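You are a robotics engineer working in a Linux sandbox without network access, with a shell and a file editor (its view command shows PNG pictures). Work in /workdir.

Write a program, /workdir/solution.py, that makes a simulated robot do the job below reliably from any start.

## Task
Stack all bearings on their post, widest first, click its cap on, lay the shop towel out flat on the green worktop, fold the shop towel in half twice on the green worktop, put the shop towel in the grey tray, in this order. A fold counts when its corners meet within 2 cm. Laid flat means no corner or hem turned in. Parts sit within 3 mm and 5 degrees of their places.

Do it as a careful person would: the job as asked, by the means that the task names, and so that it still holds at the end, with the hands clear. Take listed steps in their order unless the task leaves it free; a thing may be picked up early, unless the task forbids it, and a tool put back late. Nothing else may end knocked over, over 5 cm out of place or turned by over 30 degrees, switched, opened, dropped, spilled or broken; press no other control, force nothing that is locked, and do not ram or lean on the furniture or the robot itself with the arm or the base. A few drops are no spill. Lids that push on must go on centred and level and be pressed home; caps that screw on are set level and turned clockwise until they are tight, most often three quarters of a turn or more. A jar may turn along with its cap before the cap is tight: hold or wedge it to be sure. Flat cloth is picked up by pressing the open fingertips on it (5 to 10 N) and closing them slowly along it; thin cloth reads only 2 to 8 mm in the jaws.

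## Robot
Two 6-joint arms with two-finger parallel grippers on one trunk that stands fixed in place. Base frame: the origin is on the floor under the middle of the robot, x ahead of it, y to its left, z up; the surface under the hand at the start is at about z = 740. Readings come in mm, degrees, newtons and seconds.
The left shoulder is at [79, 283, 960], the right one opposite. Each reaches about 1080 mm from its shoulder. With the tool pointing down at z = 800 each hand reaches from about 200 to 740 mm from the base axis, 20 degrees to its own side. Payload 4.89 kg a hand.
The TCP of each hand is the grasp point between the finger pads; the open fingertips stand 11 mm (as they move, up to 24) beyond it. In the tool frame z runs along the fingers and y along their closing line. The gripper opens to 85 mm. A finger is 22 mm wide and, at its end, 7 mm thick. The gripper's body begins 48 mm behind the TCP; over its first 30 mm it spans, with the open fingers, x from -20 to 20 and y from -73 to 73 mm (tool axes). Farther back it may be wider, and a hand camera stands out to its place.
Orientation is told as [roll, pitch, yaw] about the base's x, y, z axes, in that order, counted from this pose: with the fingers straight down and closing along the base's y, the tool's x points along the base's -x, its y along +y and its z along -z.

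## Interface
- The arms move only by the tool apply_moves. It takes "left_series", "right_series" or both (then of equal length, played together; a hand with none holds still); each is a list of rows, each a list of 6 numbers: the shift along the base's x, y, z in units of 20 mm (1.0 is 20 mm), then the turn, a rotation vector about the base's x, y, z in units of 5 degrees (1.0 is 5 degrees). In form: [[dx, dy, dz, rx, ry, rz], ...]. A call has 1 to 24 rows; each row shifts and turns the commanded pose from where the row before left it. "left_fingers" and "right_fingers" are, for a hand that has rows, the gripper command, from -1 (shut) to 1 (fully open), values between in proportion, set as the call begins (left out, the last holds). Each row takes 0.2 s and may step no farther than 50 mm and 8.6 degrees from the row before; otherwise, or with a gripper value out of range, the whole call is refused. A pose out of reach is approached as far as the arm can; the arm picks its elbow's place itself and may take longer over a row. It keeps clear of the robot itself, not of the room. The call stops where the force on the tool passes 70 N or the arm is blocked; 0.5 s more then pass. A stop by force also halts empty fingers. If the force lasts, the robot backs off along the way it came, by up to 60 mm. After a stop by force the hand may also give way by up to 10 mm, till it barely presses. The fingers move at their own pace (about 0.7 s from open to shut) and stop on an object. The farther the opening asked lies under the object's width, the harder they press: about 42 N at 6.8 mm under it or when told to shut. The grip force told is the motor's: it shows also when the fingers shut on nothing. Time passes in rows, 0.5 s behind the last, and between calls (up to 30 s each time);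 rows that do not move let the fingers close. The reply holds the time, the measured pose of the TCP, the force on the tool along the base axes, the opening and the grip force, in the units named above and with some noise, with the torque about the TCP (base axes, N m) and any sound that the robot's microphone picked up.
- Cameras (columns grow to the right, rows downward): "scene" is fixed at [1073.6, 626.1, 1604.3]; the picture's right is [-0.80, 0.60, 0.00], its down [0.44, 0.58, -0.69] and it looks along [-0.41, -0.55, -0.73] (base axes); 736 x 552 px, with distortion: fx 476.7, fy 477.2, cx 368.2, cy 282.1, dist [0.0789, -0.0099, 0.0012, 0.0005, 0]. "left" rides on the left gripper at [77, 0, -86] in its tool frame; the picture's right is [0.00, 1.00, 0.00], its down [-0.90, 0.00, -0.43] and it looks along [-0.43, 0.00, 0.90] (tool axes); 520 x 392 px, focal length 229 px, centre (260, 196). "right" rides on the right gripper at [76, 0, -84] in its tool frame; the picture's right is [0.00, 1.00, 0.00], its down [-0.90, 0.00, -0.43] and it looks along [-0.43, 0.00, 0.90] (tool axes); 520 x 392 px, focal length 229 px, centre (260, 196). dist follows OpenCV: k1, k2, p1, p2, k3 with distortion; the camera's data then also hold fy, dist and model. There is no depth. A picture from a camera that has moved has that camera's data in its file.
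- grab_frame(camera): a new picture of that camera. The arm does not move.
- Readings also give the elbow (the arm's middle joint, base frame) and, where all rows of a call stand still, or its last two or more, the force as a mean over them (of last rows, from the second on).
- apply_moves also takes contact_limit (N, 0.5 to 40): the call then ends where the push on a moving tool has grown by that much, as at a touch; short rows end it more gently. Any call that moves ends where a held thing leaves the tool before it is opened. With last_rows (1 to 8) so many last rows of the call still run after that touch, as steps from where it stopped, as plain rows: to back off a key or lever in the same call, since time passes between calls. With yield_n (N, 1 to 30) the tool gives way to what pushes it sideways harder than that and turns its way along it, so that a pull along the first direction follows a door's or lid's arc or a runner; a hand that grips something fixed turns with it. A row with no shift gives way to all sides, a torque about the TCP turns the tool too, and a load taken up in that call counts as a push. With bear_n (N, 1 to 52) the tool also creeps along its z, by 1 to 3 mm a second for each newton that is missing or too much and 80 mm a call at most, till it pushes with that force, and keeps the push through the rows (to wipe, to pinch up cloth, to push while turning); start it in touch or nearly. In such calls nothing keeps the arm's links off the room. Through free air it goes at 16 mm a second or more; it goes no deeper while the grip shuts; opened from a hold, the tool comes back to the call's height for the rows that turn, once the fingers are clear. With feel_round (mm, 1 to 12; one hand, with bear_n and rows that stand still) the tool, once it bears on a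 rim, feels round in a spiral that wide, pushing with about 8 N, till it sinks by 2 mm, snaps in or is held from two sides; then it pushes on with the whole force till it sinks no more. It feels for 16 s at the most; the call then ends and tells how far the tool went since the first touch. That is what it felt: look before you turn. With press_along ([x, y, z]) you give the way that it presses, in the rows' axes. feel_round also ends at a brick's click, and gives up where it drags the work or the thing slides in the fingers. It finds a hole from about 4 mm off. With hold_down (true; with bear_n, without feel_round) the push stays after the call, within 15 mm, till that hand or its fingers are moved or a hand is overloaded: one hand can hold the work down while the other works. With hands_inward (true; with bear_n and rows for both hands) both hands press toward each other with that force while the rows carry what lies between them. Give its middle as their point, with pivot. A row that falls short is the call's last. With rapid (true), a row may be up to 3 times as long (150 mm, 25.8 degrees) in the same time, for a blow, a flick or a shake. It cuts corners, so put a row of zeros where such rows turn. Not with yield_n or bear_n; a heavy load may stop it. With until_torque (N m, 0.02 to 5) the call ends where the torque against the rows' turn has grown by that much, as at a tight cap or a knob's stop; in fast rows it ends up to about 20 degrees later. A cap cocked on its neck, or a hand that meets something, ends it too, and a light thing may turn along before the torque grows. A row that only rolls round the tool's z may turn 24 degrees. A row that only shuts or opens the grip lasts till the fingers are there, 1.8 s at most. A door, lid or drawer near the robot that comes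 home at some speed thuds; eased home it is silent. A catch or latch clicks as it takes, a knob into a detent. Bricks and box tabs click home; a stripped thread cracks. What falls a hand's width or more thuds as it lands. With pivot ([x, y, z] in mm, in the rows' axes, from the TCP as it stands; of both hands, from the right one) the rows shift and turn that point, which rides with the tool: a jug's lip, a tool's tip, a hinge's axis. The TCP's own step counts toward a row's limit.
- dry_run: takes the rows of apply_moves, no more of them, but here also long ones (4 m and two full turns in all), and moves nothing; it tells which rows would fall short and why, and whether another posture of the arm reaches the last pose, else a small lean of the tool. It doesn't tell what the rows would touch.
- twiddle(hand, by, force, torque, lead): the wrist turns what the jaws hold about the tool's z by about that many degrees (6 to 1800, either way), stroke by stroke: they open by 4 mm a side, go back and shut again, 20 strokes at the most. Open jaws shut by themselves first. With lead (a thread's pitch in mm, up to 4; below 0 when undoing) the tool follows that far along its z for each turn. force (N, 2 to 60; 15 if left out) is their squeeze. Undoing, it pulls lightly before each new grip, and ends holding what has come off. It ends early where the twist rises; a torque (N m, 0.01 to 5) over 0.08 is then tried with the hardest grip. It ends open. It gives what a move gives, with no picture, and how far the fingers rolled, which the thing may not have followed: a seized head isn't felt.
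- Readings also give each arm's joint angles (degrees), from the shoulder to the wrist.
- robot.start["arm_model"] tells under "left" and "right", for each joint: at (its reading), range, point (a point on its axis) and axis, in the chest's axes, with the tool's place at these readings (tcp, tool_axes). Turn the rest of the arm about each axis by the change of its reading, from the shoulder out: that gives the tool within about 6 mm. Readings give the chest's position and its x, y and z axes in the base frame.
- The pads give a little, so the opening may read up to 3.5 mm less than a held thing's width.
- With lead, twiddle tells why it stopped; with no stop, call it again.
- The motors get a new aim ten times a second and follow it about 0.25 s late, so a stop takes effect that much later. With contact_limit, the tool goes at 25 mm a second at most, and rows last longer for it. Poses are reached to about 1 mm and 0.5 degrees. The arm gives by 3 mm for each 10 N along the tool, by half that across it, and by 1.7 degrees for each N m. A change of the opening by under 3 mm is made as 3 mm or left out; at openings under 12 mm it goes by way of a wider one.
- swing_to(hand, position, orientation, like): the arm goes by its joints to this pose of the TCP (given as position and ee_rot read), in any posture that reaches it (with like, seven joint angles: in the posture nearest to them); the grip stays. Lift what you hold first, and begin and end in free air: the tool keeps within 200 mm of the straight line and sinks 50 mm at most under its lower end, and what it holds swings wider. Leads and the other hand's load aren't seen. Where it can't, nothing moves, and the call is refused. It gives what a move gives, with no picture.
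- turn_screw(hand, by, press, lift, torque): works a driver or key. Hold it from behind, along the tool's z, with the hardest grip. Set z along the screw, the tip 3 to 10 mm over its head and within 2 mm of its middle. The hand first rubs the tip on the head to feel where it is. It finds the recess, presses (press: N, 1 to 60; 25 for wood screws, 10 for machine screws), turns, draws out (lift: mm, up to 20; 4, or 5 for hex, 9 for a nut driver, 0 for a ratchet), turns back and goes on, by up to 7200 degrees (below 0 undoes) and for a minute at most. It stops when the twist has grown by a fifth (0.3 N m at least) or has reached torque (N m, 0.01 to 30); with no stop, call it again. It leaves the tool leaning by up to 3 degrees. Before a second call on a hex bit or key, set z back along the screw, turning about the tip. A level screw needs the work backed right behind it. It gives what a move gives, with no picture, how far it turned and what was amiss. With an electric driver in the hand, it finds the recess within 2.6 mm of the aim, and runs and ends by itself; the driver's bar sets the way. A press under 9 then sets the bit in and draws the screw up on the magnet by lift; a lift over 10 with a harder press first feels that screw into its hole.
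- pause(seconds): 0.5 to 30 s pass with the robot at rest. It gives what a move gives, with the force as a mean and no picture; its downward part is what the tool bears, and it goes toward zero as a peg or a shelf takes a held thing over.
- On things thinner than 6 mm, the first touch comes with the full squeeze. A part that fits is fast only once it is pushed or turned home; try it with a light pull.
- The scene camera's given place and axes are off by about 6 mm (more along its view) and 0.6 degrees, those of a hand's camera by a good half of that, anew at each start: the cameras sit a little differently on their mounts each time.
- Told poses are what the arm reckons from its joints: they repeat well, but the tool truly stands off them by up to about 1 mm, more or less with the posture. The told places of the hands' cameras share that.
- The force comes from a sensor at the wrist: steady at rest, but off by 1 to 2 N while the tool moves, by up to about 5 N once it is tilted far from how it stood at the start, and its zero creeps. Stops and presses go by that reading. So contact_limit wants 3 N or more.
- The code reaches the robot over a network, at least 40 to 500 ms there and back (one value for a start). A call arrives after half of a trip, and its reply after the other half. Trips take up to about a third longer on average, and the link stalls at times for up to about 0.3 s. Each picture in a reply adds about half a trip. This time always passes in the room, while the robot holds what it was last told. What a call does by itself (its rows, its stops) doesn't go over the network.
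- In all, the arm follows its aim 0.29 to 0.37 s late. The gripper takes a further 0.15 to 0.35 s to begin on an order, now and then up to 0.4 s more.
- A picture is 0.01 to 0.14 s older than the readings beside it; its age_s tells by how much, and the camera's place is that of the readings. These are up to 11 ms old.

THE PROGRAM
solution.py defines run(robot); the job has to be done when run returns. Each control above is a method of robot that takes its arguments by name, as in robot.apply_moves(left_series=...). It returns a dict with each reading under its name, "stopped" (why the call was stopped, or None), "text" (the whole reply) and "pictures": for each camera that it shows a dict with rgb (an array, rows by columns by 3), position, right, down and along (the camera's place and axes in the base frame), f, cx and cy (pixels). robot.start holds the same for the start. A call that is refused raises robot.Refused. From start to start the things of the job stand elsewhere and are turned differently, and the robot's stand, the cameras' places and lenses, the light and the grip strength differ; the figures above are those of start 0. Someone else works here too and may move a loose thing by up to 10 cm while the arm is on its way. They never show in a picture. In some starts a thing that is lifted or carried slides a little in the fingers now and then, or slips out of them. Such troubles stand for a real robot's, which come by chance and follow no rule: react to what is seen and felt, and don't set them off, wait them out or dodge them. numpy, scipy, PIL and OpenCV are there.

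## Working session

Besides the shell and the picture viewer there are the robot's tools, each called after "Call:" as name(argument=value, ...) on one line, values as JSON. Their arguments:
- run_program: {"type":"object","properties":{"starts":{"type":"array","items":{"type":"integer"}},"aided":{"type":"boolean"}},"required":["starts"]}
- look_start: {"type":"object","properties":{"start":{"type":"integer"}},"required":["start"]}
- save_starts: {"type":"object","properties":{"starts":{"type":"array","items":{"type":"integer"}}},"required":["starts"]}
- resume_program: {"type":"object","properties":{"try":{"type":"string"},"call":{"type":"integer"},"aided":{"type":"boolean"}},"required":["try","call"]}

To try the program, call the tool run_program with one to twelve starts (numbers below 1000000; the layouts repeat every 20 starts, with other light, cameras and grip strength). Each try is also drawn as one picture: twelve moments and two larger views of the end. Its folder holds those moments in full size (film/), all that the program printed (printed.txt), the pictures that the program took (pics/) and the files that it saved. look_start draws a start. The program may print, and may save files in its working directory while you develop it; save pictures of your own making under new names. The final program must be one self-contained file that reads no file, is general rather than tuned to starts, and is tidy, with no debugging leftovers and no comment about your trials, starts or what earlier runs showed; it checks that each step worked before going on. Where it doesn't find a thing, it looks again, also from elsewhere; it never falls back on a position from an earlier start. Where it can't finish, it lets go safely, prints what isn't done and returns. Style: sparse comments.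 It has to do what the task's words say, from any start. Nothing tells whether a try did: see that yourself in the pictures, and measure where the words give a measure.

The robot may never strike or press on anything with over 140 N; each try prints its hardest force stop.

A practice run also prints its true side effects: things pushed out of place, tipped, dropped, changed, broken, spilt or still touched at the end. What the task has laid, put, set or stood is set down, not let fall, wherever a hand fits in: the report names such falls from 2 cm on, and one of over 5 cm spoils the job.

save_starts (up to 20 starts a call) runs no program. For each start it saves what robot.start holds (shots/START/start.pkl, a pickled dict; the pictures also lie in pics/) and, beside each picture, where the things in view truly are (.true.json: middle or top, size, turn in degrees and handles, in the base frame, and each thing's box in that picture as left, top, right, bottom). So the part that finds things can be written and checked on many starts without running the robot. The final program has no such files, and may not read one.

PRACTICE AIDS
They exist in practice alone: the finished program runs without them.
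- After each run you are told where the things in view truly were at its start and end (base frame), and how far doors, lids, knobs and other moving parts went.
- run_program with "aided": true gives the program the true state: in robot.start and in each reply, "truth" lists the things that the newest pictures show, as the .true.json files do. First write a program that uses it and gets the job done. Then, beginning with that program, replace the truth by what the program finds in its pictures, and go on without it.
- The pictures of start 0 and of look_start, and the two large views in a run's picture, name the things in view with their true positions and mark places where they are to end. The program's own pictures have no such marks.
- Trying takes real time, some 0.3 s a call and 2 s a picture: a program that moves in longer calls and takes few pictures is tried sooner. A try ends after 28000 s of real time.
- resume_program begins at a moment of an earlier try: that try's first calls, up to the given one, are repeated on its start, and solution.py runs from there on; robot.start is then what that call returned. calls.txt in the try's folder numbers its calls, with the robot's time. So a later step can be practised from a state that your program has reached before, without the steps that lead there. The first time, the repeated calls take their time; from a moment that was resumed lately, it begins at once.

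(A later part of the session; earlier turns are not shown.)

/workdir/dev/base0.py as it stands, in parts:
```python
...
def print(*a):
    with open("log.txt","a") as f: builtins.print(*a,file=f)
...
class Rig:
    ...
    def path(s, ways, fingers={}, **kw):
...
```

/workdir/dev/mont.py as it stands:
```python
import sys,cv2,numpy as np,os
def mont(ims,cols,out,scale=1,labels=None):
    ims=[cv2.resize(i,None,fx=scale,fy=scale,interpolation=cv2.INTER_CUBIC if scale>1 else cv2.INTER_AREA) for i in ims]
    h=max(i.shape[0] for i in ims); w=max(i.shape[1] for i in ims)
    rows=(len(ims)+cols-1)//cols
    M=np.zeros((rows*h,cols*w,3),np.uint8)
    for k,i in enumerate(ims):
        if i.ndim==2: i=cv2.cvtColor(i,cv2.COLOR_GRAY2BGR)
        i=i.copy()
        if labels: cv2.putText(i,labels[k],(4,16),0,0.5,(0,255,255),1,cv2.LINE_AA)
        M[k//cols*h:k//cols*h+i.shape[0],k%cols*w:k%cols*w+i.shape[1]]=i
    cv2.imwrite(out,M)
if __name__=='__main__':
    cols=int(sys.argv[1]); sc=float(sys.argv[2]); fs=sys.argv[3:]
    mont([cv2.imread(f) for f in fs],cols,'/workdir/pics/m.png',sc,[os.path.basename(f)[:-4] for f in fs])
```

View /workdir/pics/m.png

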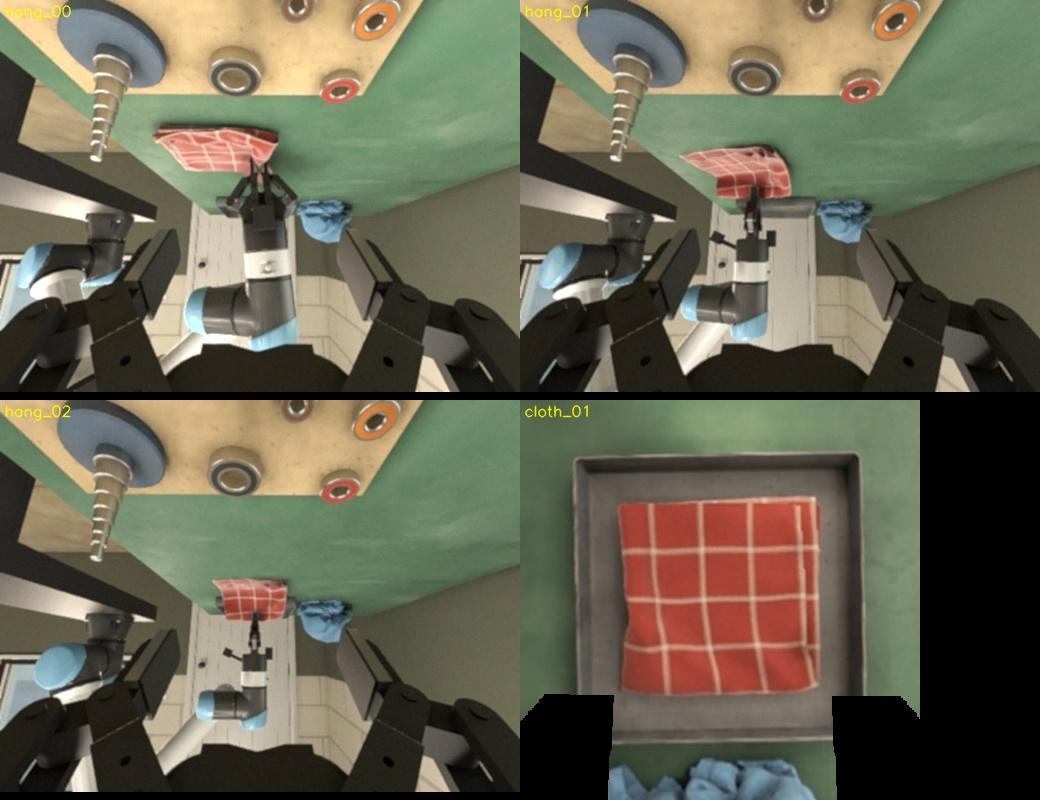

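```bash
cd /workdir
for s in 0 3 9 12 16 18; do echo == $s; grep "^survey\|^spread\|taut\|FLAT\|GAPS\|VARIANT\|no fold" runs/013_start$s/log.txt | sed 's/np.float64//g; s/array//g' | cut -c1-230; done
```

```text
== 0
VARIANT 30 16
survey 16.4 0.25 [160. 233. 203. 208.] [ 0.  26.5 13.5 17.1] [(([807., -73.]), (0.59), 1)]
spread [(([799., -91.]), 1, (0.84)), (([ 790., -271.]), None, 0.03)] {'left': (2.9020400770048695), 'right': (2.9020400770048695)} False
   taut 267.3 ['left', 'right']
survey 61.4 0.76 [317. 397. 346. 374.] [ 6.5  4.3 10.6 31.8] [(([442., -37.]), (0.84), 0), (([824.,  13.]), (0.44), 1), (([ 489., -353.]), (0.39), 1)]
spread [(([815.,  -4.]), 1, (0.63)), (([457., -49.]), 0, 1.0)] {'left': 151.10349248646122, 'right': -5.740180603255112} True
   taut 355.85 ['left', 'right']
survey 108.1 0.97 [393. 395. 395. 389.] [ 2.3  4.3 15.   1. ] [(([ 443., -346.]), (0.84), 1), (([434.,  51.]), (0.76), 0), (([ 833., -337.]), (0.75), 0)]
survey 127.9 0.97 [393. 395. 397. 390.] [1.7 4.  4.7 1.8] [(([ 444., -346.]), (0.82), 1), (([434.,  51.]), (0.77), 0), (([ 834., -338.]), (0.77), 0), (([830.,  56.]), (0.72), 1)]
FLAT True
survey 169.8 0.48 [399. 186. 396. 198.] [7.3 8.2 0.  0.9] [(([ 436., -337.]), (0.69), 0), (([ 633., -348.]), (0.51), 0), (([444.,  50.]), (0.48), 1)]
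GAPS fold1 [ 15.  18. 384. 385. 392. 392.] 0.5
survey 189.7 0.49 [201. 389. 202. 396.] [6.3 5.5 0.  7. ] [(([446.,  22.]), (0.76), 0), (([842.,  -3.]), (0.66), 0), (([ 822., -203.]), (0.65), 0), (([ 435., -175.]), (0.52), 1)]
GAPS turned [ 16.  17. 384. 385. 393. 393.] 0.49
survey 232.4 0.27 [200. 213. 201. 218.] [ 2.6 22.5  3.4  9.2] [(([ 398., -176.]), (0.62), 0)]
GAPS fold2 [ 16.  39.  42. 205. 210. 242.] 0.27
GAPS tray [ 40. 104. 292. 302. 333. 353.] 0.3
== 3
VARIANT 35 12
survey 12.5 0.27 [133. 231. 213. 218.] [ 0.   6.6 15.2 15.9] [(([ 769., -225.]), (0.59), 1)]
spread alone right [ 758. -240.]
   taut 0.0 ['right']
survey 48.9 0.41 [197. 363. 188. 472.] [41.9  0.   inf 19.9] []
spread [(([ 552., -155.]), None, 0.03), (([ 800., -245.]), 1, 0.6)] {'left': (-70.06797272549778), 'right': (-70.06797272549778)} False
   taut 260.11 ['left', 'right']
survey 88.3 0.92 [385. 937. 392. 389.] [  1.5   0.  413.6  21.9] [(([444., -30.]), (0.78), 1), (([ 461., -416.]), (0.78), 0)]
spread [(([ 470., -112.]), None, -0.02), (([ 473., -402.]), 0, 1.0)] {'left': -3.4795182114264662, 'right': -94.84574553021264} True
   taut 284.9 ['left', 'right']
survey 124.9 0.92 [409. 388. 394. 391.] [17.  13.   7.8  0. ] [(([450.,  -9.]), (0.65), 0), (([829.,  -6.]), (0.55), 1), (([ 845., -407.]), (0.44), 0)]
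spread [(([820., -23.]), 1, (0.79)), (([ 831., -394.]), 0, (0.62))] {'left': (-1.76423151647748), 'right': (-1.76423151647748)} False
   taut 356.1 ['left', 'right']
survey 160.4 0.97 [396. 398. 392. 395.] [15.3  3.7  2.2  9.2] [(([424., -47.]), (0.81), 0), (([819., -40.]), (0.7), 1), (([ 830., -423.]), (0.31), 0)]
survey 185.4 0.97 [397. 399. 393. 395.] [6.7 4.1 3.5 5.9] [(([423., -46.]), (0.81), 0), (([821., -40.]), (0.71), 1), (([ 441., -442.]), (0.63), 1), (([ 829., -428.]), (0.57), 0)]
FLAT True
no fold 1
== 9
VARIANT 35 12
survey 13.3 0.28 [122. 264. 197. 220.] [ 0.  18.3 24.7 10.5] [(([614.,  43.]), (0.51), 1)]
spread [(([613.,  24.]), 1, (0.73)), (([ 676., -175.]), None, 0.1)] {'left': (-17.359520730447144), 'right': (-17.359520730447144)} False
   taut 300.7 ['left', 'right']
survey 51.5 0.94 [384. 398. 387. 370.] [ 4.1  2.8 21.  12.8] [(([430.,  -2.]), (0.87), 0), (([ 468., -382.]), (0.54), 1)]
spread [(([445., -14.]), 0, 1.0), (([808.,  -5.]), 1, 0.6)] {'left': (-91.53508480650379), 'right': (-91.53508480650379)} False
   taut 351.23 ['left', 'right']
survey 85.3 0.97 [391. 400. 399. 394.] [ 1.9  2.4  7.2 19.4] [(([ 457., -368.]), (0.84), 0), (([828.,  52.]), (0.81), 0), (([435.,  23.]), (0.8), 1)]
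survey 98.4 0.3 [ 76. 207. 283. 308.] [ 0.   6.9  9.  50.6] [(([ 637., -224.]), (0.69), 0)]
spread [(([510., -23.]), None, 0.15), (([ 631., -206.]), 0, (0.99))] {'left': 47.727755149909115, 'right': -33.35300721809858} True
   taut 250.5 ['left', 'right']
survey 134.0 0.73 [285. 391. 307. 396.] [7.1 3.6 3.3 9. ] [(([470.,  47.]), (0.46), 0), (([ 427., -226.]), (0.46), 1)]
spread [(([483.,  32.]), 0, (0.66)), (([ 444., -217.]), 1, (0.66))] {'left': 90.48312166626971, 'right': -70.8102536278081} True
   taut 256.4 ['left', 'right']
survey 166.3 0.77 [322. 392. 289. 402.] [7.8 4.2 0.  5.9] [(([ 824., -290.]), (0.69), 1), (([ 432., -277.]), (0.66), 0), (([837.,  -3.]), (0.61), 0)]
spread [(([ 446., -264.]), 0, (0.94)), (([ 812., -276.]), 1, (0.99))] {'left': -2.7239473236356275, 'right': -175.3209461535917} True
   taut 347.87 ['left', 'right']
survey 204.2 0.97 [400. 393. 392. 398.] [ 3.   5.4  2.3 15.7] [(([ 425., -347.]), (0.8), 0), (([440.,  48.]), (0.64), 1), (([829.,  49.]), (0.51), 0)]
FLAT False
no fold 1
== 12
VARIANT 35 12
survey 14.3 0.24 [168. 219. 193. 202.] [ 4.1 24.  17.3 18.4] [(([551.,   3.]), (0.32), 1)]
spread [(([549., -24.]), None, 0.16), (([ 454., -224.]), None, 0.08)] {'left': 25.540061268121065, 'right': 25.540061268121065} True
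   taut 379.4 ['left', 'right']
survey 55.3 0.57 [366. 297. 361. 309.] [ 2.8 15.3  inf 14.8] [(([ 550., -143.]), (0.81), 0)]
spread [(([773., 106.]), None, 0.09), (([ 568., -139.]), 0, 1.0)] {'left': 103.31797828449334, 'right': -65.55326829070373} True
   taut 311.81 ['left', 'right']
survey 91.1 0.98 [373. 358. 399. 393.] [0.9 0.  5.7 4.3] [(([ 825., -255.]), (0.79), 0), (([ 433., -234.]), (0.77), 1), (([454., 167.]), (0.33), 0)]
spread [(([ 447., -221.]), 1, 1.0), (([ 812., -241.]), 0, 1.0)] {'left': 0.8925791876995675, 'right': -175.5149324617448} True
   taut 350.89 ['left', 'right']
survey 134.5 0.97 [389. 396. 398. 395.] [35.   3.3 11.6  5.2] [(([431., 111.]), (0.78), 0), (([ 828., -272.]), (0.73), 0)]
survey 160.9 0.97 [389. 396. 398. 394.] [33.5  3.6  5.1  4.5] [(([431., 112.]), (0.81), 0), (([826., 117.]), (0.71), 1), (([ 828., -272.]), (0.69), 0)]
spread [(([446.,  97.]), 1, 0.7), (([ 464., -236.]), 0, 0.7)] {'left': 91.26418591585121, 'right': -88.12282594987119} True
   taut 307.4 ['left', 'right']
survey 199.8 0.88 [377. 364. 389. 367.] [ 2.6  6.   2.7 30.4] [(([432.,  82.]), (0.74), 1), (([796.,  98.]), (0.33), 1)]
spread [(([779.,  80.]), 1, 0.6), (([ 798., -213.]), 0, 0.6)] {'left': (-3.7075556843431627), 'right': (-3.7075556843431627)} False
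   taut 297.3 ['left', 'right']
survey 234.7 0.85 [361. 363. 390. 354.] [ 0.   5.9  2.9 23.1] [(([466.,  87.]), (0.75), 1), (([ 804., -303.]), (0.33), 0), (([ 475., -273.]), (0.31), 0)]
FLAT False
== 16
VARIANT 20 20
survey 15.5 0.25 [139. 258. 177. 225.] [13.1 13.9 21.3  0. ] []
spread [(([724.,  68.]), None, 0.15), (([ 633., -167.]), None, 0.17)] {'left': (21.154905151949237), 'right': (21.154905151949237)} False
   taut 430.1 ['left', 'right']
survey 55.1 0.51 [435. 310. 410. 358.] [ 2.2 39.   inf 59.8] [(([ 557., -108.]), (0.83), 0), (([809., 201.]), (0.82), 1)]
spread [(([809., 182.]), 1, 1.0), (([ 576., -107.]), 0, 1.0)] {'left': 143.0932875924832, 'right': -49.334472157199684} True
   taut 354.32 ['left', 'right']
survey 94.8 0.99 [395. 403. 397. 396.] [ 0.   4.3 19.6  5.3] [(([ 829., -239.]), (0.81), 0), (([427., 151.]), (0.8), 0), (([ 433., -250.]), (0.75), 1)]
survey 109.8 0.99 [397. 404. 396. 396.] [0.  5.1 6.7 4.3] [(([ 829., -238.]), (0.83), 0), (([427., 151.]), (0.83), 0), (([825., 155.]), (0.74), 1), (([ 431., -250.]), (0.66), 1)]
FLAT True
survey 144.0 0.49 [402. 198. 397. 193.] [6.6 5.9 0.  0. ] [(([ 632., -252.]), (0.73), 1), (([437., 152.]), (0.73), 1), (([ 438., -243.]), (0.68), 0), (([633., 166.]), (0.46), 0)]
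GAPS fold1 [  9.  10. 386. 389. 390. 393.] 0.5
survey 162.8 0.51 [205. 398. 200. 401.] [7.5 2.  0.  5.7] [(([424., 108.]), (0.82), 1), (([830.,  97.]), (0.78), 1), (([ 815., -104.]), (0.69), 0), (([422., -93.]), (0.6), 1)]
GAPS turned [  9.  11. 385. 389. 390. 394.] 0.5
survey 195.0 0.26 [202. 206. 204. 209.] [ 3.9 11.3  3.2  5.5] [(([618., -92.]), (0.6), 1), (([613., 117.]), (0.44), 0), (([415., -96.]), (0.4), 0)]
GAPS fold2 [ 5. 12. 15. 19. 19. 20.] 0.26
GAPS tray [ 5. 26. 29. 55. 65. 66.] 0.21
== 18
VARIANT 30 16
survey 17.6 0.25 [ 94. 226. 193. 184.] [0.  0.  7.  6.8] [(([ 618., -137.]), (0.75), 1)]
spread [(([ 605., -151.]), 1, 1.0), (([ 529., -337.]), None, 0.09)] {'left': (22.219833477911266), 'right': (22.219833477911266)} False
   taut 302.6 ['left', 'right']
survey 59.0 0.8 [322. 395. 336. 342.] [ 1.1  4.1 12.8  7.6] [(([436., -37.]), (0.86), 0), (([ 494., -358.]), (0.56), 0)]
spread [(([805.,   2.]), 1, 0.6), (([451., -49.]), 0, 1.0)] {'left': 192.76687311658128, 'right': -6.682377744801329} True
   taut 341.93 ['left', 'right']
survey 102.4 0.97 [405. 398. 400. 395.] [29.4  9.  25.1  5.2] [(([ 828., -332.]), (0.82), 0), (([450.,  84.]), (0.52), 1)]
survey 126.9 0.45 [432. 268. 428. 269.] [32.4  inf 40.5  inf] []
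spread [(([597., -58.]), None, 0.03), (([ 414., -308.]), None, 0.17)] {'left': 120.41133522655576, 'right': 36.17073363721653} True
   taut 312.5 ['left', 'right']
survey 170.4 0.6 [331. 338. 340. 346.] [ 5.9  0.9  inf 17.7] [(([ 512., -208.]), (0.76), 0), (([628., 101.]), (0.47), 1)]
spread [(([636.,  84.]), 1, (0.67)), (([ 529., -200.]), 0, 1.0)] {'left': 109.0034103570191, 'right': -68.71762174187262} True
   taut 297.0 ['left', 'right']
survey 214.8 0.79 [295. 385. 330. 391.] [17.1  3.8  0.   4.9] [(([ 829., -307.]), (0.74), 0)]
spread [(([812.,   8.]), 1, 0.6), (([ 814., -295.]), 0, 1.0)] {'left': (-0.3731454419274769), 'right': (-0.3731454419274769)} False
   taut 300.9 ['left', 'right']
survey 256.1 0.87 [383. 398. 346. 393.] [ 2.8 33.   1.7  3.1] [(([839.,  28.]), (0.72), 0), (([ 435., -315.]), (0.68), 1), (([ 829., -317.]), (0.68), 0)]
FLAT False
```

```bash
cd /workdir; python3 dev/mont.py 8 0.36 runs/013_start0/cloth_0[0-7].jpg runs/013_start3/cloth_0[0-7].jpg runs/013_start9/cloth_0[0-7].jpg runs/013_start12/cloth_0[0-7].jpg runs/013_start18/cloth_0[0-7].jpg runs/013_start16/cloth_0[0-7].jpg; for s in 0 3 9 12 18 16; do ls runs/013_start$s/cloth* | wc -l; done
```

```text
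8
6
7
7
7
8
```

View /workdir/pics/m.png

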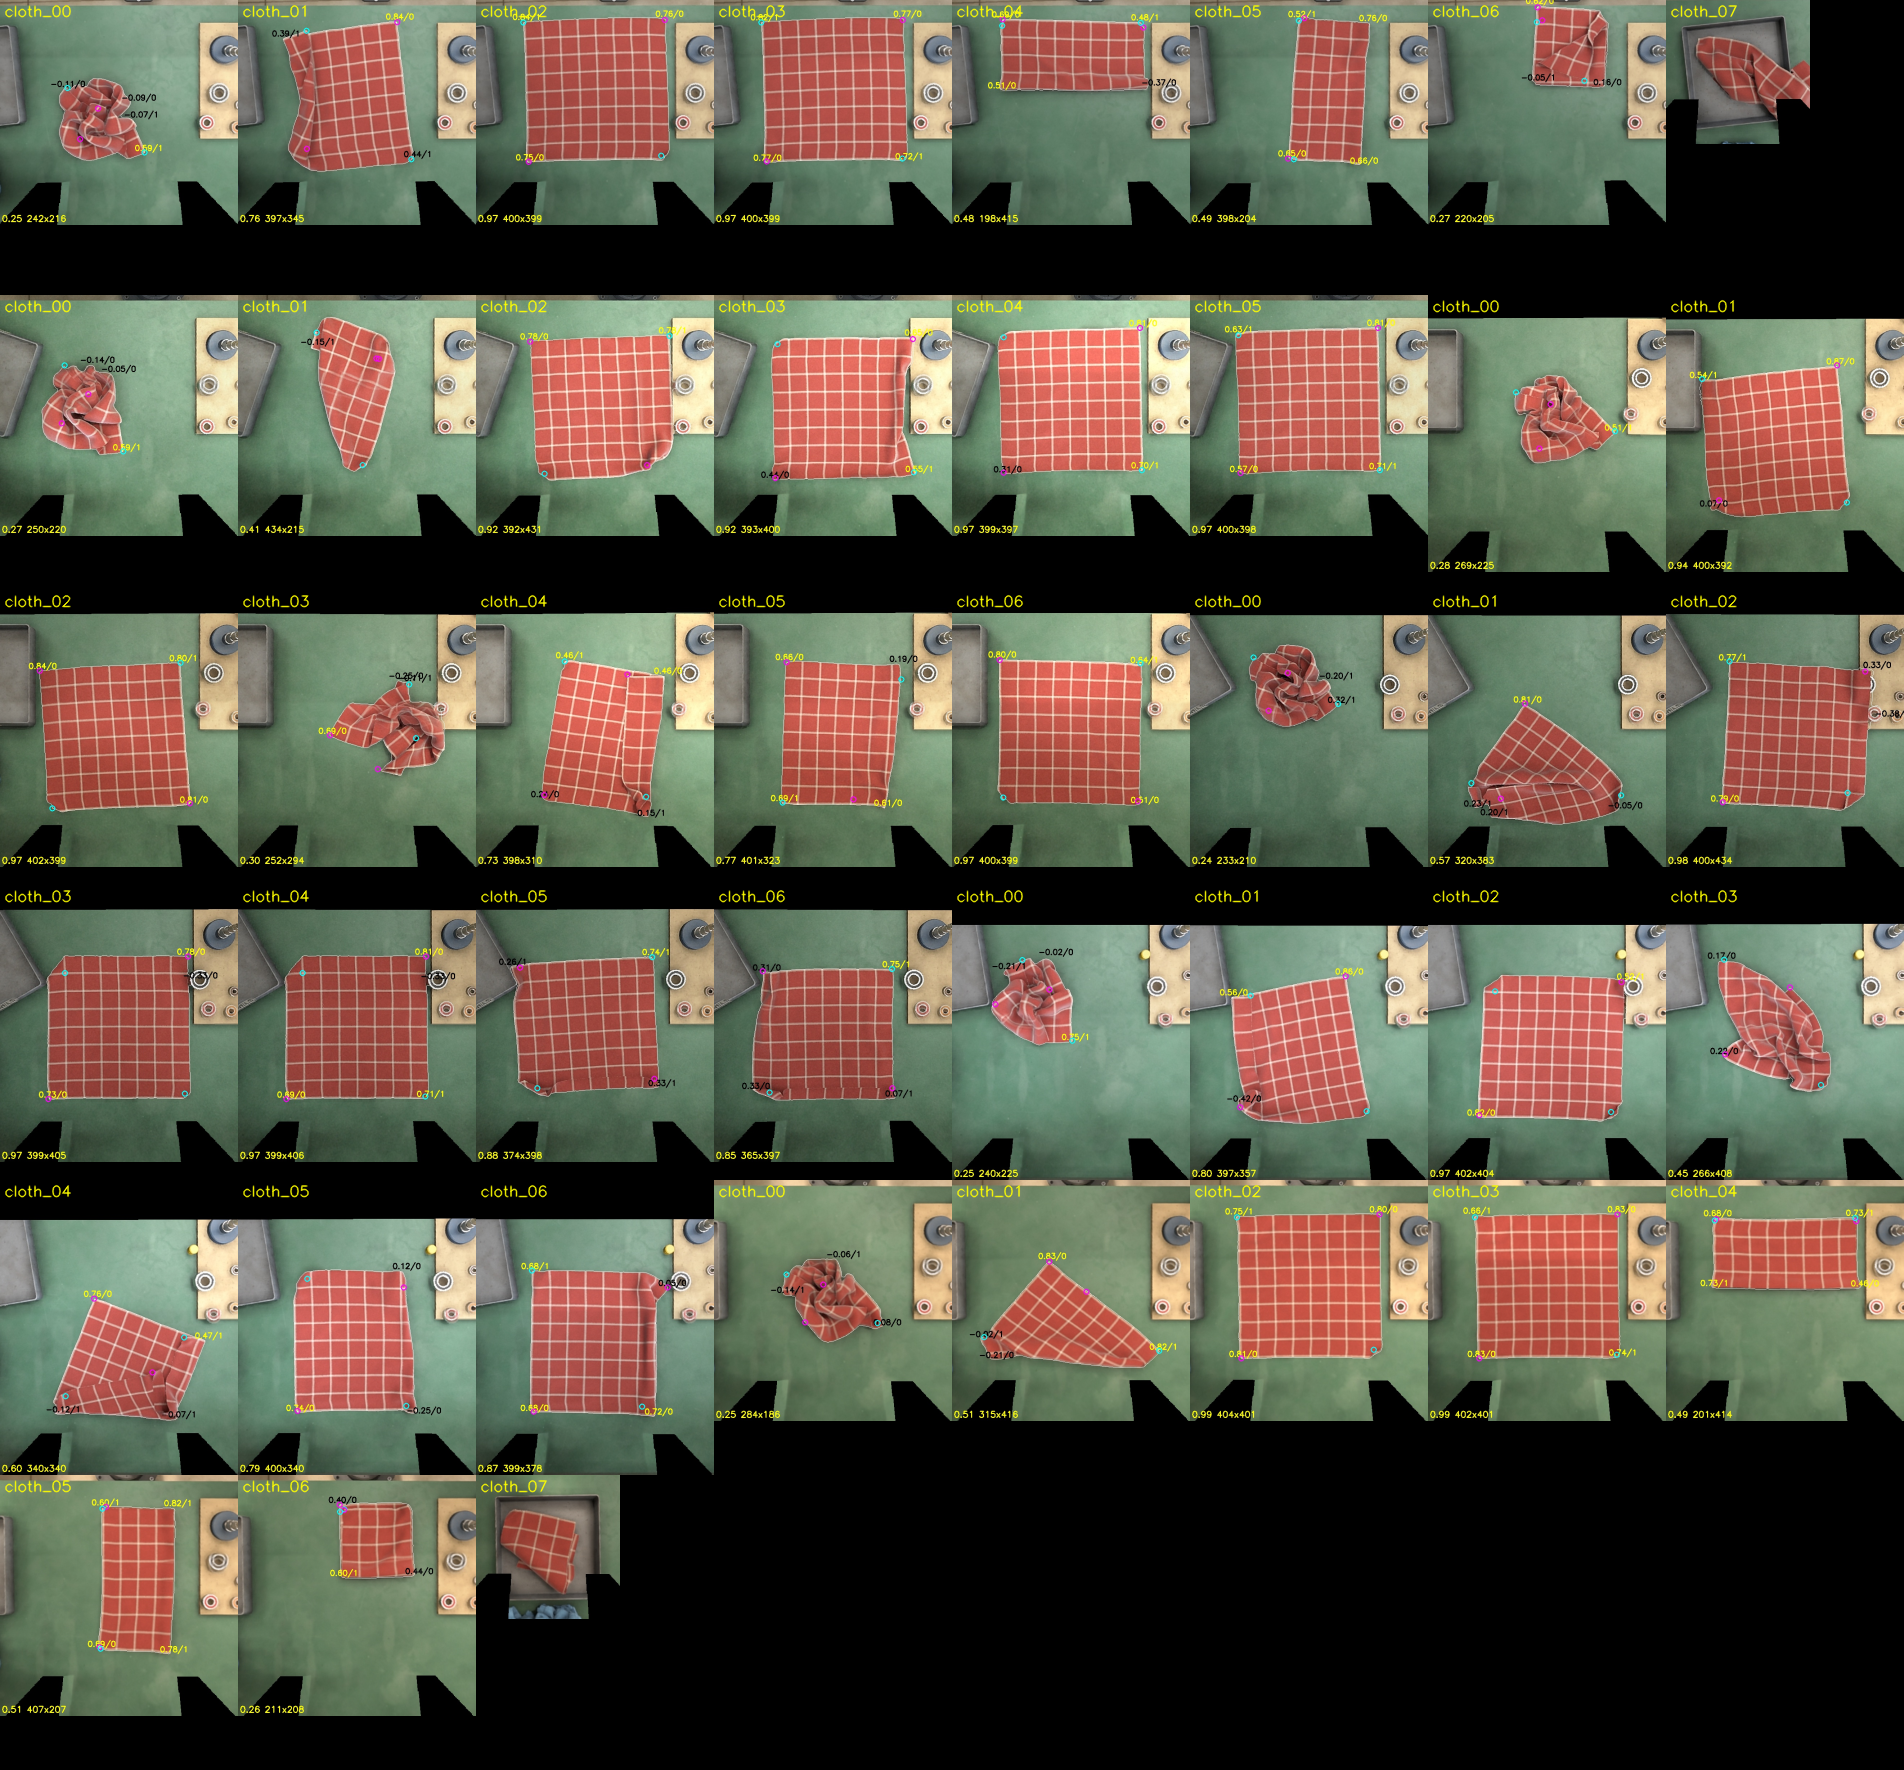

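```bash
cd /workdir; for s in 0 16; do echo == $s; awk '/FLAT/{f=1} f' runs/013_start$s/log.txt | grep -v "^      mv" | sed 's/np.float64//g; s/array//g' | cut -c1-150 | head -44; done; for s in 3 9; do awk '/FLAT/{f=1} f' runs/013_start$s/log.txt | cut -c1-220; done
```

```text
== 0
FLAT True
   TRUE before [[831, -331, 751], [445, -346, 741], [438, 47, 746], [823, 46, 756]] 1.0 756.0
   mover left [826.   59.7] [2.9 0.4] 4.67
   mover right [ 832.8 -337. ] [-0.6  0.6] 1.83
   TRUE pinched [[821, -321, 766], [457, -337, 741], [459, 54, 746], [820, 40, 770]] 0.97 770.0
   tips [814.2  44.9 749.5] [ 817.9 -322.3  747.8] 1.5 1.5 [ 0.  -9.5 -0.2]
   TRUE mid [[526, -327, 808], [457, -337, 741], [459, 54, 746], [514, 30, 810]] 0.54 810.0
   target left [455.3  50. ] [24.3  2.4] tips [523.3  31.6 792.1] [ 0.6 -1.8 -0.3]
   target right [ 442.9 -337.4] [-0.3  7.6] tips [ 532.3 -324.2  790.8] [-1.  -0.6 -0.7]
   TRUE mid [[466, -322, 780], [454, -338, 741], [459, 54, 746], [475, 32, 780]] 0.49 780.0
   target left [455.2  51.1] [-0.   1.1] tips [486.8  31.3 763.9] [ 0.7 -1.3 -0.4]
   target right [ 443.  -339.3] [ 0.1 -1.9] tips [ 474.  -317.5  764.2] [-0.5 -2.  -1.4]
   TRUE mid [[451, -325, 773], [454, -338, 741], [459, 54, 746], [462, 35, 774]] 0.48 774.0
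   target left [455.2  51.5] [-0.   0.4] tips [472.8  34.1 757.2] [ 0.9 -1.8 -0.2]
   target right [ 443.  -340.7] [ 0.  -1.4] tips [ 460.5 -320.9  757.6] [-0.5 -1.6 -1.5]
   TRUE survey [[436, -337, 741], [454, -338, 741], [459, 54, 741], [446, 47, 741]] 0.5 767.0
survey 169.8 0.48 [399. 186. 396. 198.] [7.3 8.2 0.  0.9] [(([ 436., -337.]), (0.69), 0), (([ 633., -348.]), (0.51), 0), (([444.,  50.]), (0.48), 1)]
GAPS fold1 [ 15.  18. 384. 385. 392. 392.] 0.5
   TRUE survey [[823, -205, 741], [825, -189, 741], [433, -160, 743], [440, -175, 741]] 0.49 762.0
survey 189.7 0.49 [201. 389. 202. 396.] [6.3 5.5 0.  7. ] [(([446.,  22.]), (0.76), 0), (([842.,  -3.]), (0.66), 0), (([ 822., -203.]), (0.65), 0), ((
GAPS turned [ 16.  17. 384. 385. 393. 393.] 0.49
   TRUE before [[823, -205, 741], [825, -189, 741], [433, -160, 743], [440, -175, 741]] 0.49 762.0
   mover left [833.6  -3. ] [ 1.6 -5.7] 0.0
   mover right [ 827.6 -204.6] [-0.1 -0.4] 7.03
   TRUE pinched [[813, -186, 750], [833, -181, 741], [441, -160, 743], [448, -174, 741]] 0.49 769.0
   tips [820.3 -24.4 749.2] [ 811.8 -185.1  749.7] 3.0 1.9 [ -1.  -19.4  -0.3]
   TRUE mid [[525, -160, 792], [669, -42, 754], [441, -160, 743], [448, -174, 741]] 0.27 811.0
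   target left [445.   20.4] [-0.7 -5.6] tips [534.   -2.6 792.3] [ -2.  -16.4  -0.5]
   target right [ 432.9 -172.6] [0.2 2.1] tips [ 525.6 -161.1  791.9] [ 2.1 13.7 -0.4]
   TRUE mid [[465, -156, 766], [619, -43, 760], [440, -160, 744], [447, -175, 741]] 0.24 782.0
   target left [444.7  18.3] [-0.3 -2.1] tips [475.8   0.2 765.1] [ -1.1 -12.5  -0.3]
   target right [ 432.9 -173.5] [-0.1 -0.9] tips [ 466.6 -157.   765.7] [ 1.1  8.4 -1.6]
   TRUE mid [[450, -156, 759], [606, -44, 756], [439, -160, 743], [444, -175, 741]] 0.24 776.0
   target left [444.7  17.7] [-0.1 -0.6] tips [460.7  -0.6 759.1] [ -0.8 -11.9  -0.2]
   target right [ 432.8 -174.3] [-0.1 -0.9] tips [ 450.8 -157.8  759.2] [ 1.1  8.4 -1.2]
   TRUE survey [[403, -173, 748], [607, -43, 753], [439, -160, 741], [444, -175, 741]] 0.27 769.0
survey 232.4 0.27 [200. 213. 201. 218.] [ 2.6 22.5  3.4  9.2] [(([ 398., -176.]), (0.62), 0)]
GAPS fold2 [ 16.  39.  42. 205. 210. 242.] 0.27
   TRUE stack [[403, -173, 748], [607, -43, 753], [439, -160, 741], [444, -175, 741]] 0.27 769.0
   tip [ 402.  -172.8] [ 400.1 -174.5]
   TRUE pinched [[426, -152, 754], [584, -57, 754], [427, -172, 744], [435, -179, 764]] 0.26 775.0
   tips [ 426.6 -151.4  750.1] 3.3
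   TRUE carry [[523, -67, 1048], [585, -48, 797], [447, -177, 743], [530, -93, 1058]] 0.14 1062.0
   tips [ 523.7  -65.7 1045.1] 3.3
== 16
FLAT True
   TRUE before [[828, -235, 741], [436, -247, 744], [428, 149, 741], [818, 147, 757]] 0.99 757.0
   mover left [829.1 157. ] [-1.1  0.4] 6.67
   mover right [ 828.8 -239.5] [3.4 1.2] 4.29
   TRUE pinched [[816, -225, 748], [449, -242, 744], [446, 151, 741], [812, 143, 770]] 0.97 770.0
   tips [813.2 142.4 749.6] [ 816.9 -224.7  749. ] 1.5 2.1 [ 0.  -5.8 -0.4]
   TRUE mid [[525, -224, 795], [448, -242, 744], [447, 151, 741], [514, 137, 815]] 0.54 815.0
   target left [441.5 152.3] [16.3  0.3] tips [516.3 133.  795.2] [ 0.1 -0.5  0.1]
   target right [ 447.6 -235.5] [14.6  9.5] tips [ 524.8 -224.1  796.2] [1.1 0.5 0. ]
   TRUE mid [[479, -216, 768], [448, -242, 745], [447, 151, 741], [470, 139, 787]] 0.5 787.0
   target left [441.5 151.7] [-0.  -0.6] tips [473.9 133.7 767.8] [ 0.2 -0.3  0.3]
   target right [ 447.6 -236.4] [-0.  -0.9] tips [ 479.2 -215.9  768.2] [1.1 1.  0.1]
   TRUE mid [[465, -219, 760], [446, -242, 745], [447, 151, 741], [456, 139, 780]] 0.5 780.0
   target left [441.4 151.1] [-0.  -0.6] tips [459.2 133.9 761.3] [-0.2 -0.1  0.3]
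   target right [ 447.6 -237.5] [-0.  -1.1] tips [ 464.8 -219.   760.2] [0.7 1.  0. ]
   TRUE survey [[441, -238, 749], [445, -242, 741], [447, 151, 741], [438, 148, 741]] 0.5 757.0
survey 144.0 0.49 [402. 198. 397. 193.] [6.6 5.9 0.  0. ] [(([ 632., -252.]), (0.73), 1), (([437., 152.]), (0.73), 1), (([ 438., -243.]), (0.68), 0), 
GAPS fold1 [  9.  10. 386. 389. 390. 393.] 0.5
   TRUE survey [[811, -101, 749], [815, -98, 741], [421, -83, 741], [426, -93, 741]] 0.5 758.0
survey 162.8 0.51 [205. 398. 200. 401.] [7.5 2.  0.  5.7] [(([424., 108.]), (0.82), 1), (([830.,  97.]), (0.78), 1), (([ 815., -104.]), (0.69), 0), ((
GAPS turned [  9.  11. 385. 389. 390. 394.] 0.5
   TRUE before [[811, -101, 749], [815, -98, 741], [421, -83, 741], [426, -93, 741]] 0.5 758.0
   mover left [825.5  95.4] [-0.9 -4.6] 0.0
   mover right [ 818.5 -104.8] [2. 1.] 5.7
   TRUE pinched [[803, -88, 770], [806, -84, 754], [431, -82, 741], [436, -93, 741]] 0.49 770.0
   tips [809.7  75.7 749.9] [805.5 -83.8 749.5] 2.9 2.9 [ -1.  -20.1  -0.7]
   TRUE mid [[514, -88, 817], [510, -77, 801], [431, -82, 741], [436, -93, 741]] 0.28 817.0
   target left [427.3  99.4] [ -0.1 -10.1] tips [519.8  86.5 795.9] [ -0.8 -14.   -0.3]
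   target right [428.1 -90.9] [10.1  4.1] tips [511.2 -77.3 796.6] [ 1.6 14.1  0. ]
   TRUE mid [[461, -88, 789], [458, -77, 773], [431, -83, 741], [436, -93, 741]] 0.25 789.0
   target left [427.3  98.8] [-0.  -0.6] tips [458.3  82.7 769.4] [-0.1 -3.9 -0.1]
   target right [428.1 -90.3] [-0.   0.6] tips [460.2 -76.4 768.6] [0.  4.  0.1]
   TRUE mid [[447, -85, 783], [445, -75, 768], [430, -83, 741], [435, -93, 741]] 0.25 783.0
   target left [427.3  99.2] [0.  0.4] tips [444.5  82.  762.9] [ 0.3 -0.4  0.1]
   target right [428.1 -90.2] [-0.   0.1] tips [446.9 -74.1 762.8] [0.5 1.3 0.4]
   TRUE survey [[415, -95, 741], [428, -82, 746], [430, -83, 741], [435, -94, 741]] 0.26 767.0
survey 195.0 0.26 [202. 206. 204. 209.] [ 3.9 11.3  3.2  5.5] [(([618., -92.]), (0.6), 1), (([613., 117.]), (0.44), 0), (([415., -96.]), (0.4), 0)]
GAPS fold2 [ 5. 12. 15. 19. 19. 20.] 0.26
   TRUE stack [[415, -95, 741], [428, -82, 746], [430, -83, 741], [435, -94, 741]] 0.26 767.0
   tip [414.6 -93.4] [412.  -96.2]
   TRUE pinched [[437, -72, 750], [436, -72, 759], [440, -76, 749], [451, -88, 754]] 0.25 778.0
   tips [436.5 -69.5 750.2] 4.0
   TRUE carry [[527, 20, 1046], [526, 21, 1055], [444, -107, 768], [541, 5, 1050]] 0.13 1074.0
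   tips [ 526.7   23.  1045.3] 4.0
FLAT True
   dry: right hand would fall short: row 11 (row 11: joint 6 at its end (1 is at the shoulder); short by 33.0 mm and 5.0 degrees; another posture of the arm reaches the last pose
no fold 1
FLAT False
   dry: right hand would fall short: row 11 (row 11: the arm would meet the robot's body; short by 5.0 mm and 1.0 degrees; no clear posture reaches the last pose from here; it do
no fold 1
```

```bash
cd /workdir; cat > dev/layouts.py <<'EOF'
import json,glob,numpy as np,cv2,pickle
L={}
for s in range(20):
    T={}
    for f in glob.glob(f'/workdir/shots/{s}/**/*.true.json',recursive=True):
        d=json.load(open(f))
        for t in (d['things'] if isinstance(d,dict) else d): T[t['name']]=t
    L[s]=T
if __name__=='__main__':
    ims=[]
    for s,T in L.items():
        W=np.array(T['green worktop']['top'][:2]); tr=T['grey tray']; tc=np.array(tr.get('top',tr.get('centre')))[:2]; ty=(tr['yaw']+45)%90-45
        h=135.5*(abs(np.cos(np.radians(ty)))+abs(np.sin(np.radians(ty))))
        sh=T.get('blue t-shirt',{}).get('centre'); tw=T['shop towel']['centre']
        print(s,'W',W,'front',W[0]-400,'tray',tc,round(ty),'gap',round(W[1]+285-tc[1]-h),'mid',round((W[1]+285+tc[1]+h)/2),'board x',W[0]-349,W[0]-29,'shirt',sh,'towel',tw)
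        im=np.full((500,650,3),255,np.uint8); P=lambda p:(int((650-p[1])/2.6),int(500-p[0]/2.4))
        P=lambda p:(int((550-p[1])/2.2),int(500-p[0]/2.2))
        def box(c,sx,sy,a,col):
            u=np.array([np.cos(np.radians(a)),np.sin(np.radians(a))]); v=np.array([-u[1],u[0]])
            cv2.polylines(im,[np.array([P(c+i*sx/2*u+j*sy/2*v) for i,j in ((1,1),(1,-1),(-1,-1),(-1,1))])],True,col,2)
        box(W,800,1240,0,(0,160,0)); box(W+(-189,390),320,210,0,(0,140,200)); box(tc,271,271,ty,(90,90,90)); cv2.circle(im,P(W+(-274,350)),18,(200,0,0),2)
        if sh: cv2.circle(im,P(sh),52,(255,150,0),2)
        cv2.circle(im,P(tw),50,(0,0,255),1)
        for b in ((60,420),(60,-420)): cv2.circle(im,P(b),int(927/2.2),(200,200,200),1)
        box(np.array([622,(W[1]+285+tc[1]+h)/2]),400,400,0,(0,0,255)); ims.append(im)
    import sys; sys.path.insert(0,'/workdir/dev'); from mont import mont
    mont(ims,5,'/workdir/pics/m.png',0.55,[str(s) for s in L])
EOF
python3 dev/layouts.py
```

```text
0 W [ 797. -210.] front 397.0 tray [ 603. -550.] 6 gap 476 mid -163 board x 448.0 768.0 shirt None towel [712.0, -206.0, 761.0]
1 W [ 747. -260.] front 347.0 tray [ 513. -576.] -3 gap 459 mid -204 board x 398.0 718.0 shirt None towel [576.0, -219.0, 758.0]
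2 W [ 697. -160.] front 297.0 tray [ 513. -452.] -8 gap 424 mid -87 board x 348.0 668.0 shirt None towel [592.0, -116.0, 762.0]
3 W [ 747. -310.] front 347.0 tray [ 555. -615.] -19 gap 418 mid -234 board x 398.0 718.0 shirt None towel [639.0, -328.0, 760.0]
4 W [ 747. -160.] front 347.0 tray [ 536. -504.] -10 gap 472 mid -111 board x 398.0 718.0 shirt None towel [598.0, -145.0, 760.0]
5 W [ 647. -160.] front 247.0 tray [ 450. -506.] -26 gap 450 mid -100 board x 298.0 618.0 shirt None towel [543.0, -176.0, 759.0]
6 W [ 647. -260.] front 247.0 tray [ 465. -616.] -14 gap 477 mid -213 board x 298.0 618.0 shirt None towel [472.0, -182.0, 759.0]
7 W [ 747. -110.] front 347.0 tray [ 588. -467.] -6 gap 493 mid -72 board x 398.0 718.0 shirt None towel [605.0, -59.0, 759.0]
8 W [ 747. -210.] front 347.0 tray [ 556. -565.] -27 gap 458 mid -154 board x 398.0 718.0 shirt None towel [601.0, -164.0, 760.0]
9 W [ 647. -210.] front 247.0 tray [ 474. -513.] 0 gap 452 mid -151 board x 298.0 618.0 shirt None towel [564.0, -126.0, 759.0]
10 W [ 747. -210.] front 347.0 tray [ 566. -519.] -6 gap 445 mid -148 board x 398.0 718.0 shirt None towel [563.0, -153.0, 763.0]Traceback (most recent call last):
  File "/workdir/dev/layouts.py", line 12, in <module>
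    W=np.array(T['green worktop']['top'][:2]); tr=T['grey tray']; tc=np.array(tr.get('top',tr.get('centre')))[:2]; ty=(tr['yaw']+45)%90-45
               ~^^^^^^^^^^^^^^^^^
KeyError: 'green worktop'
```

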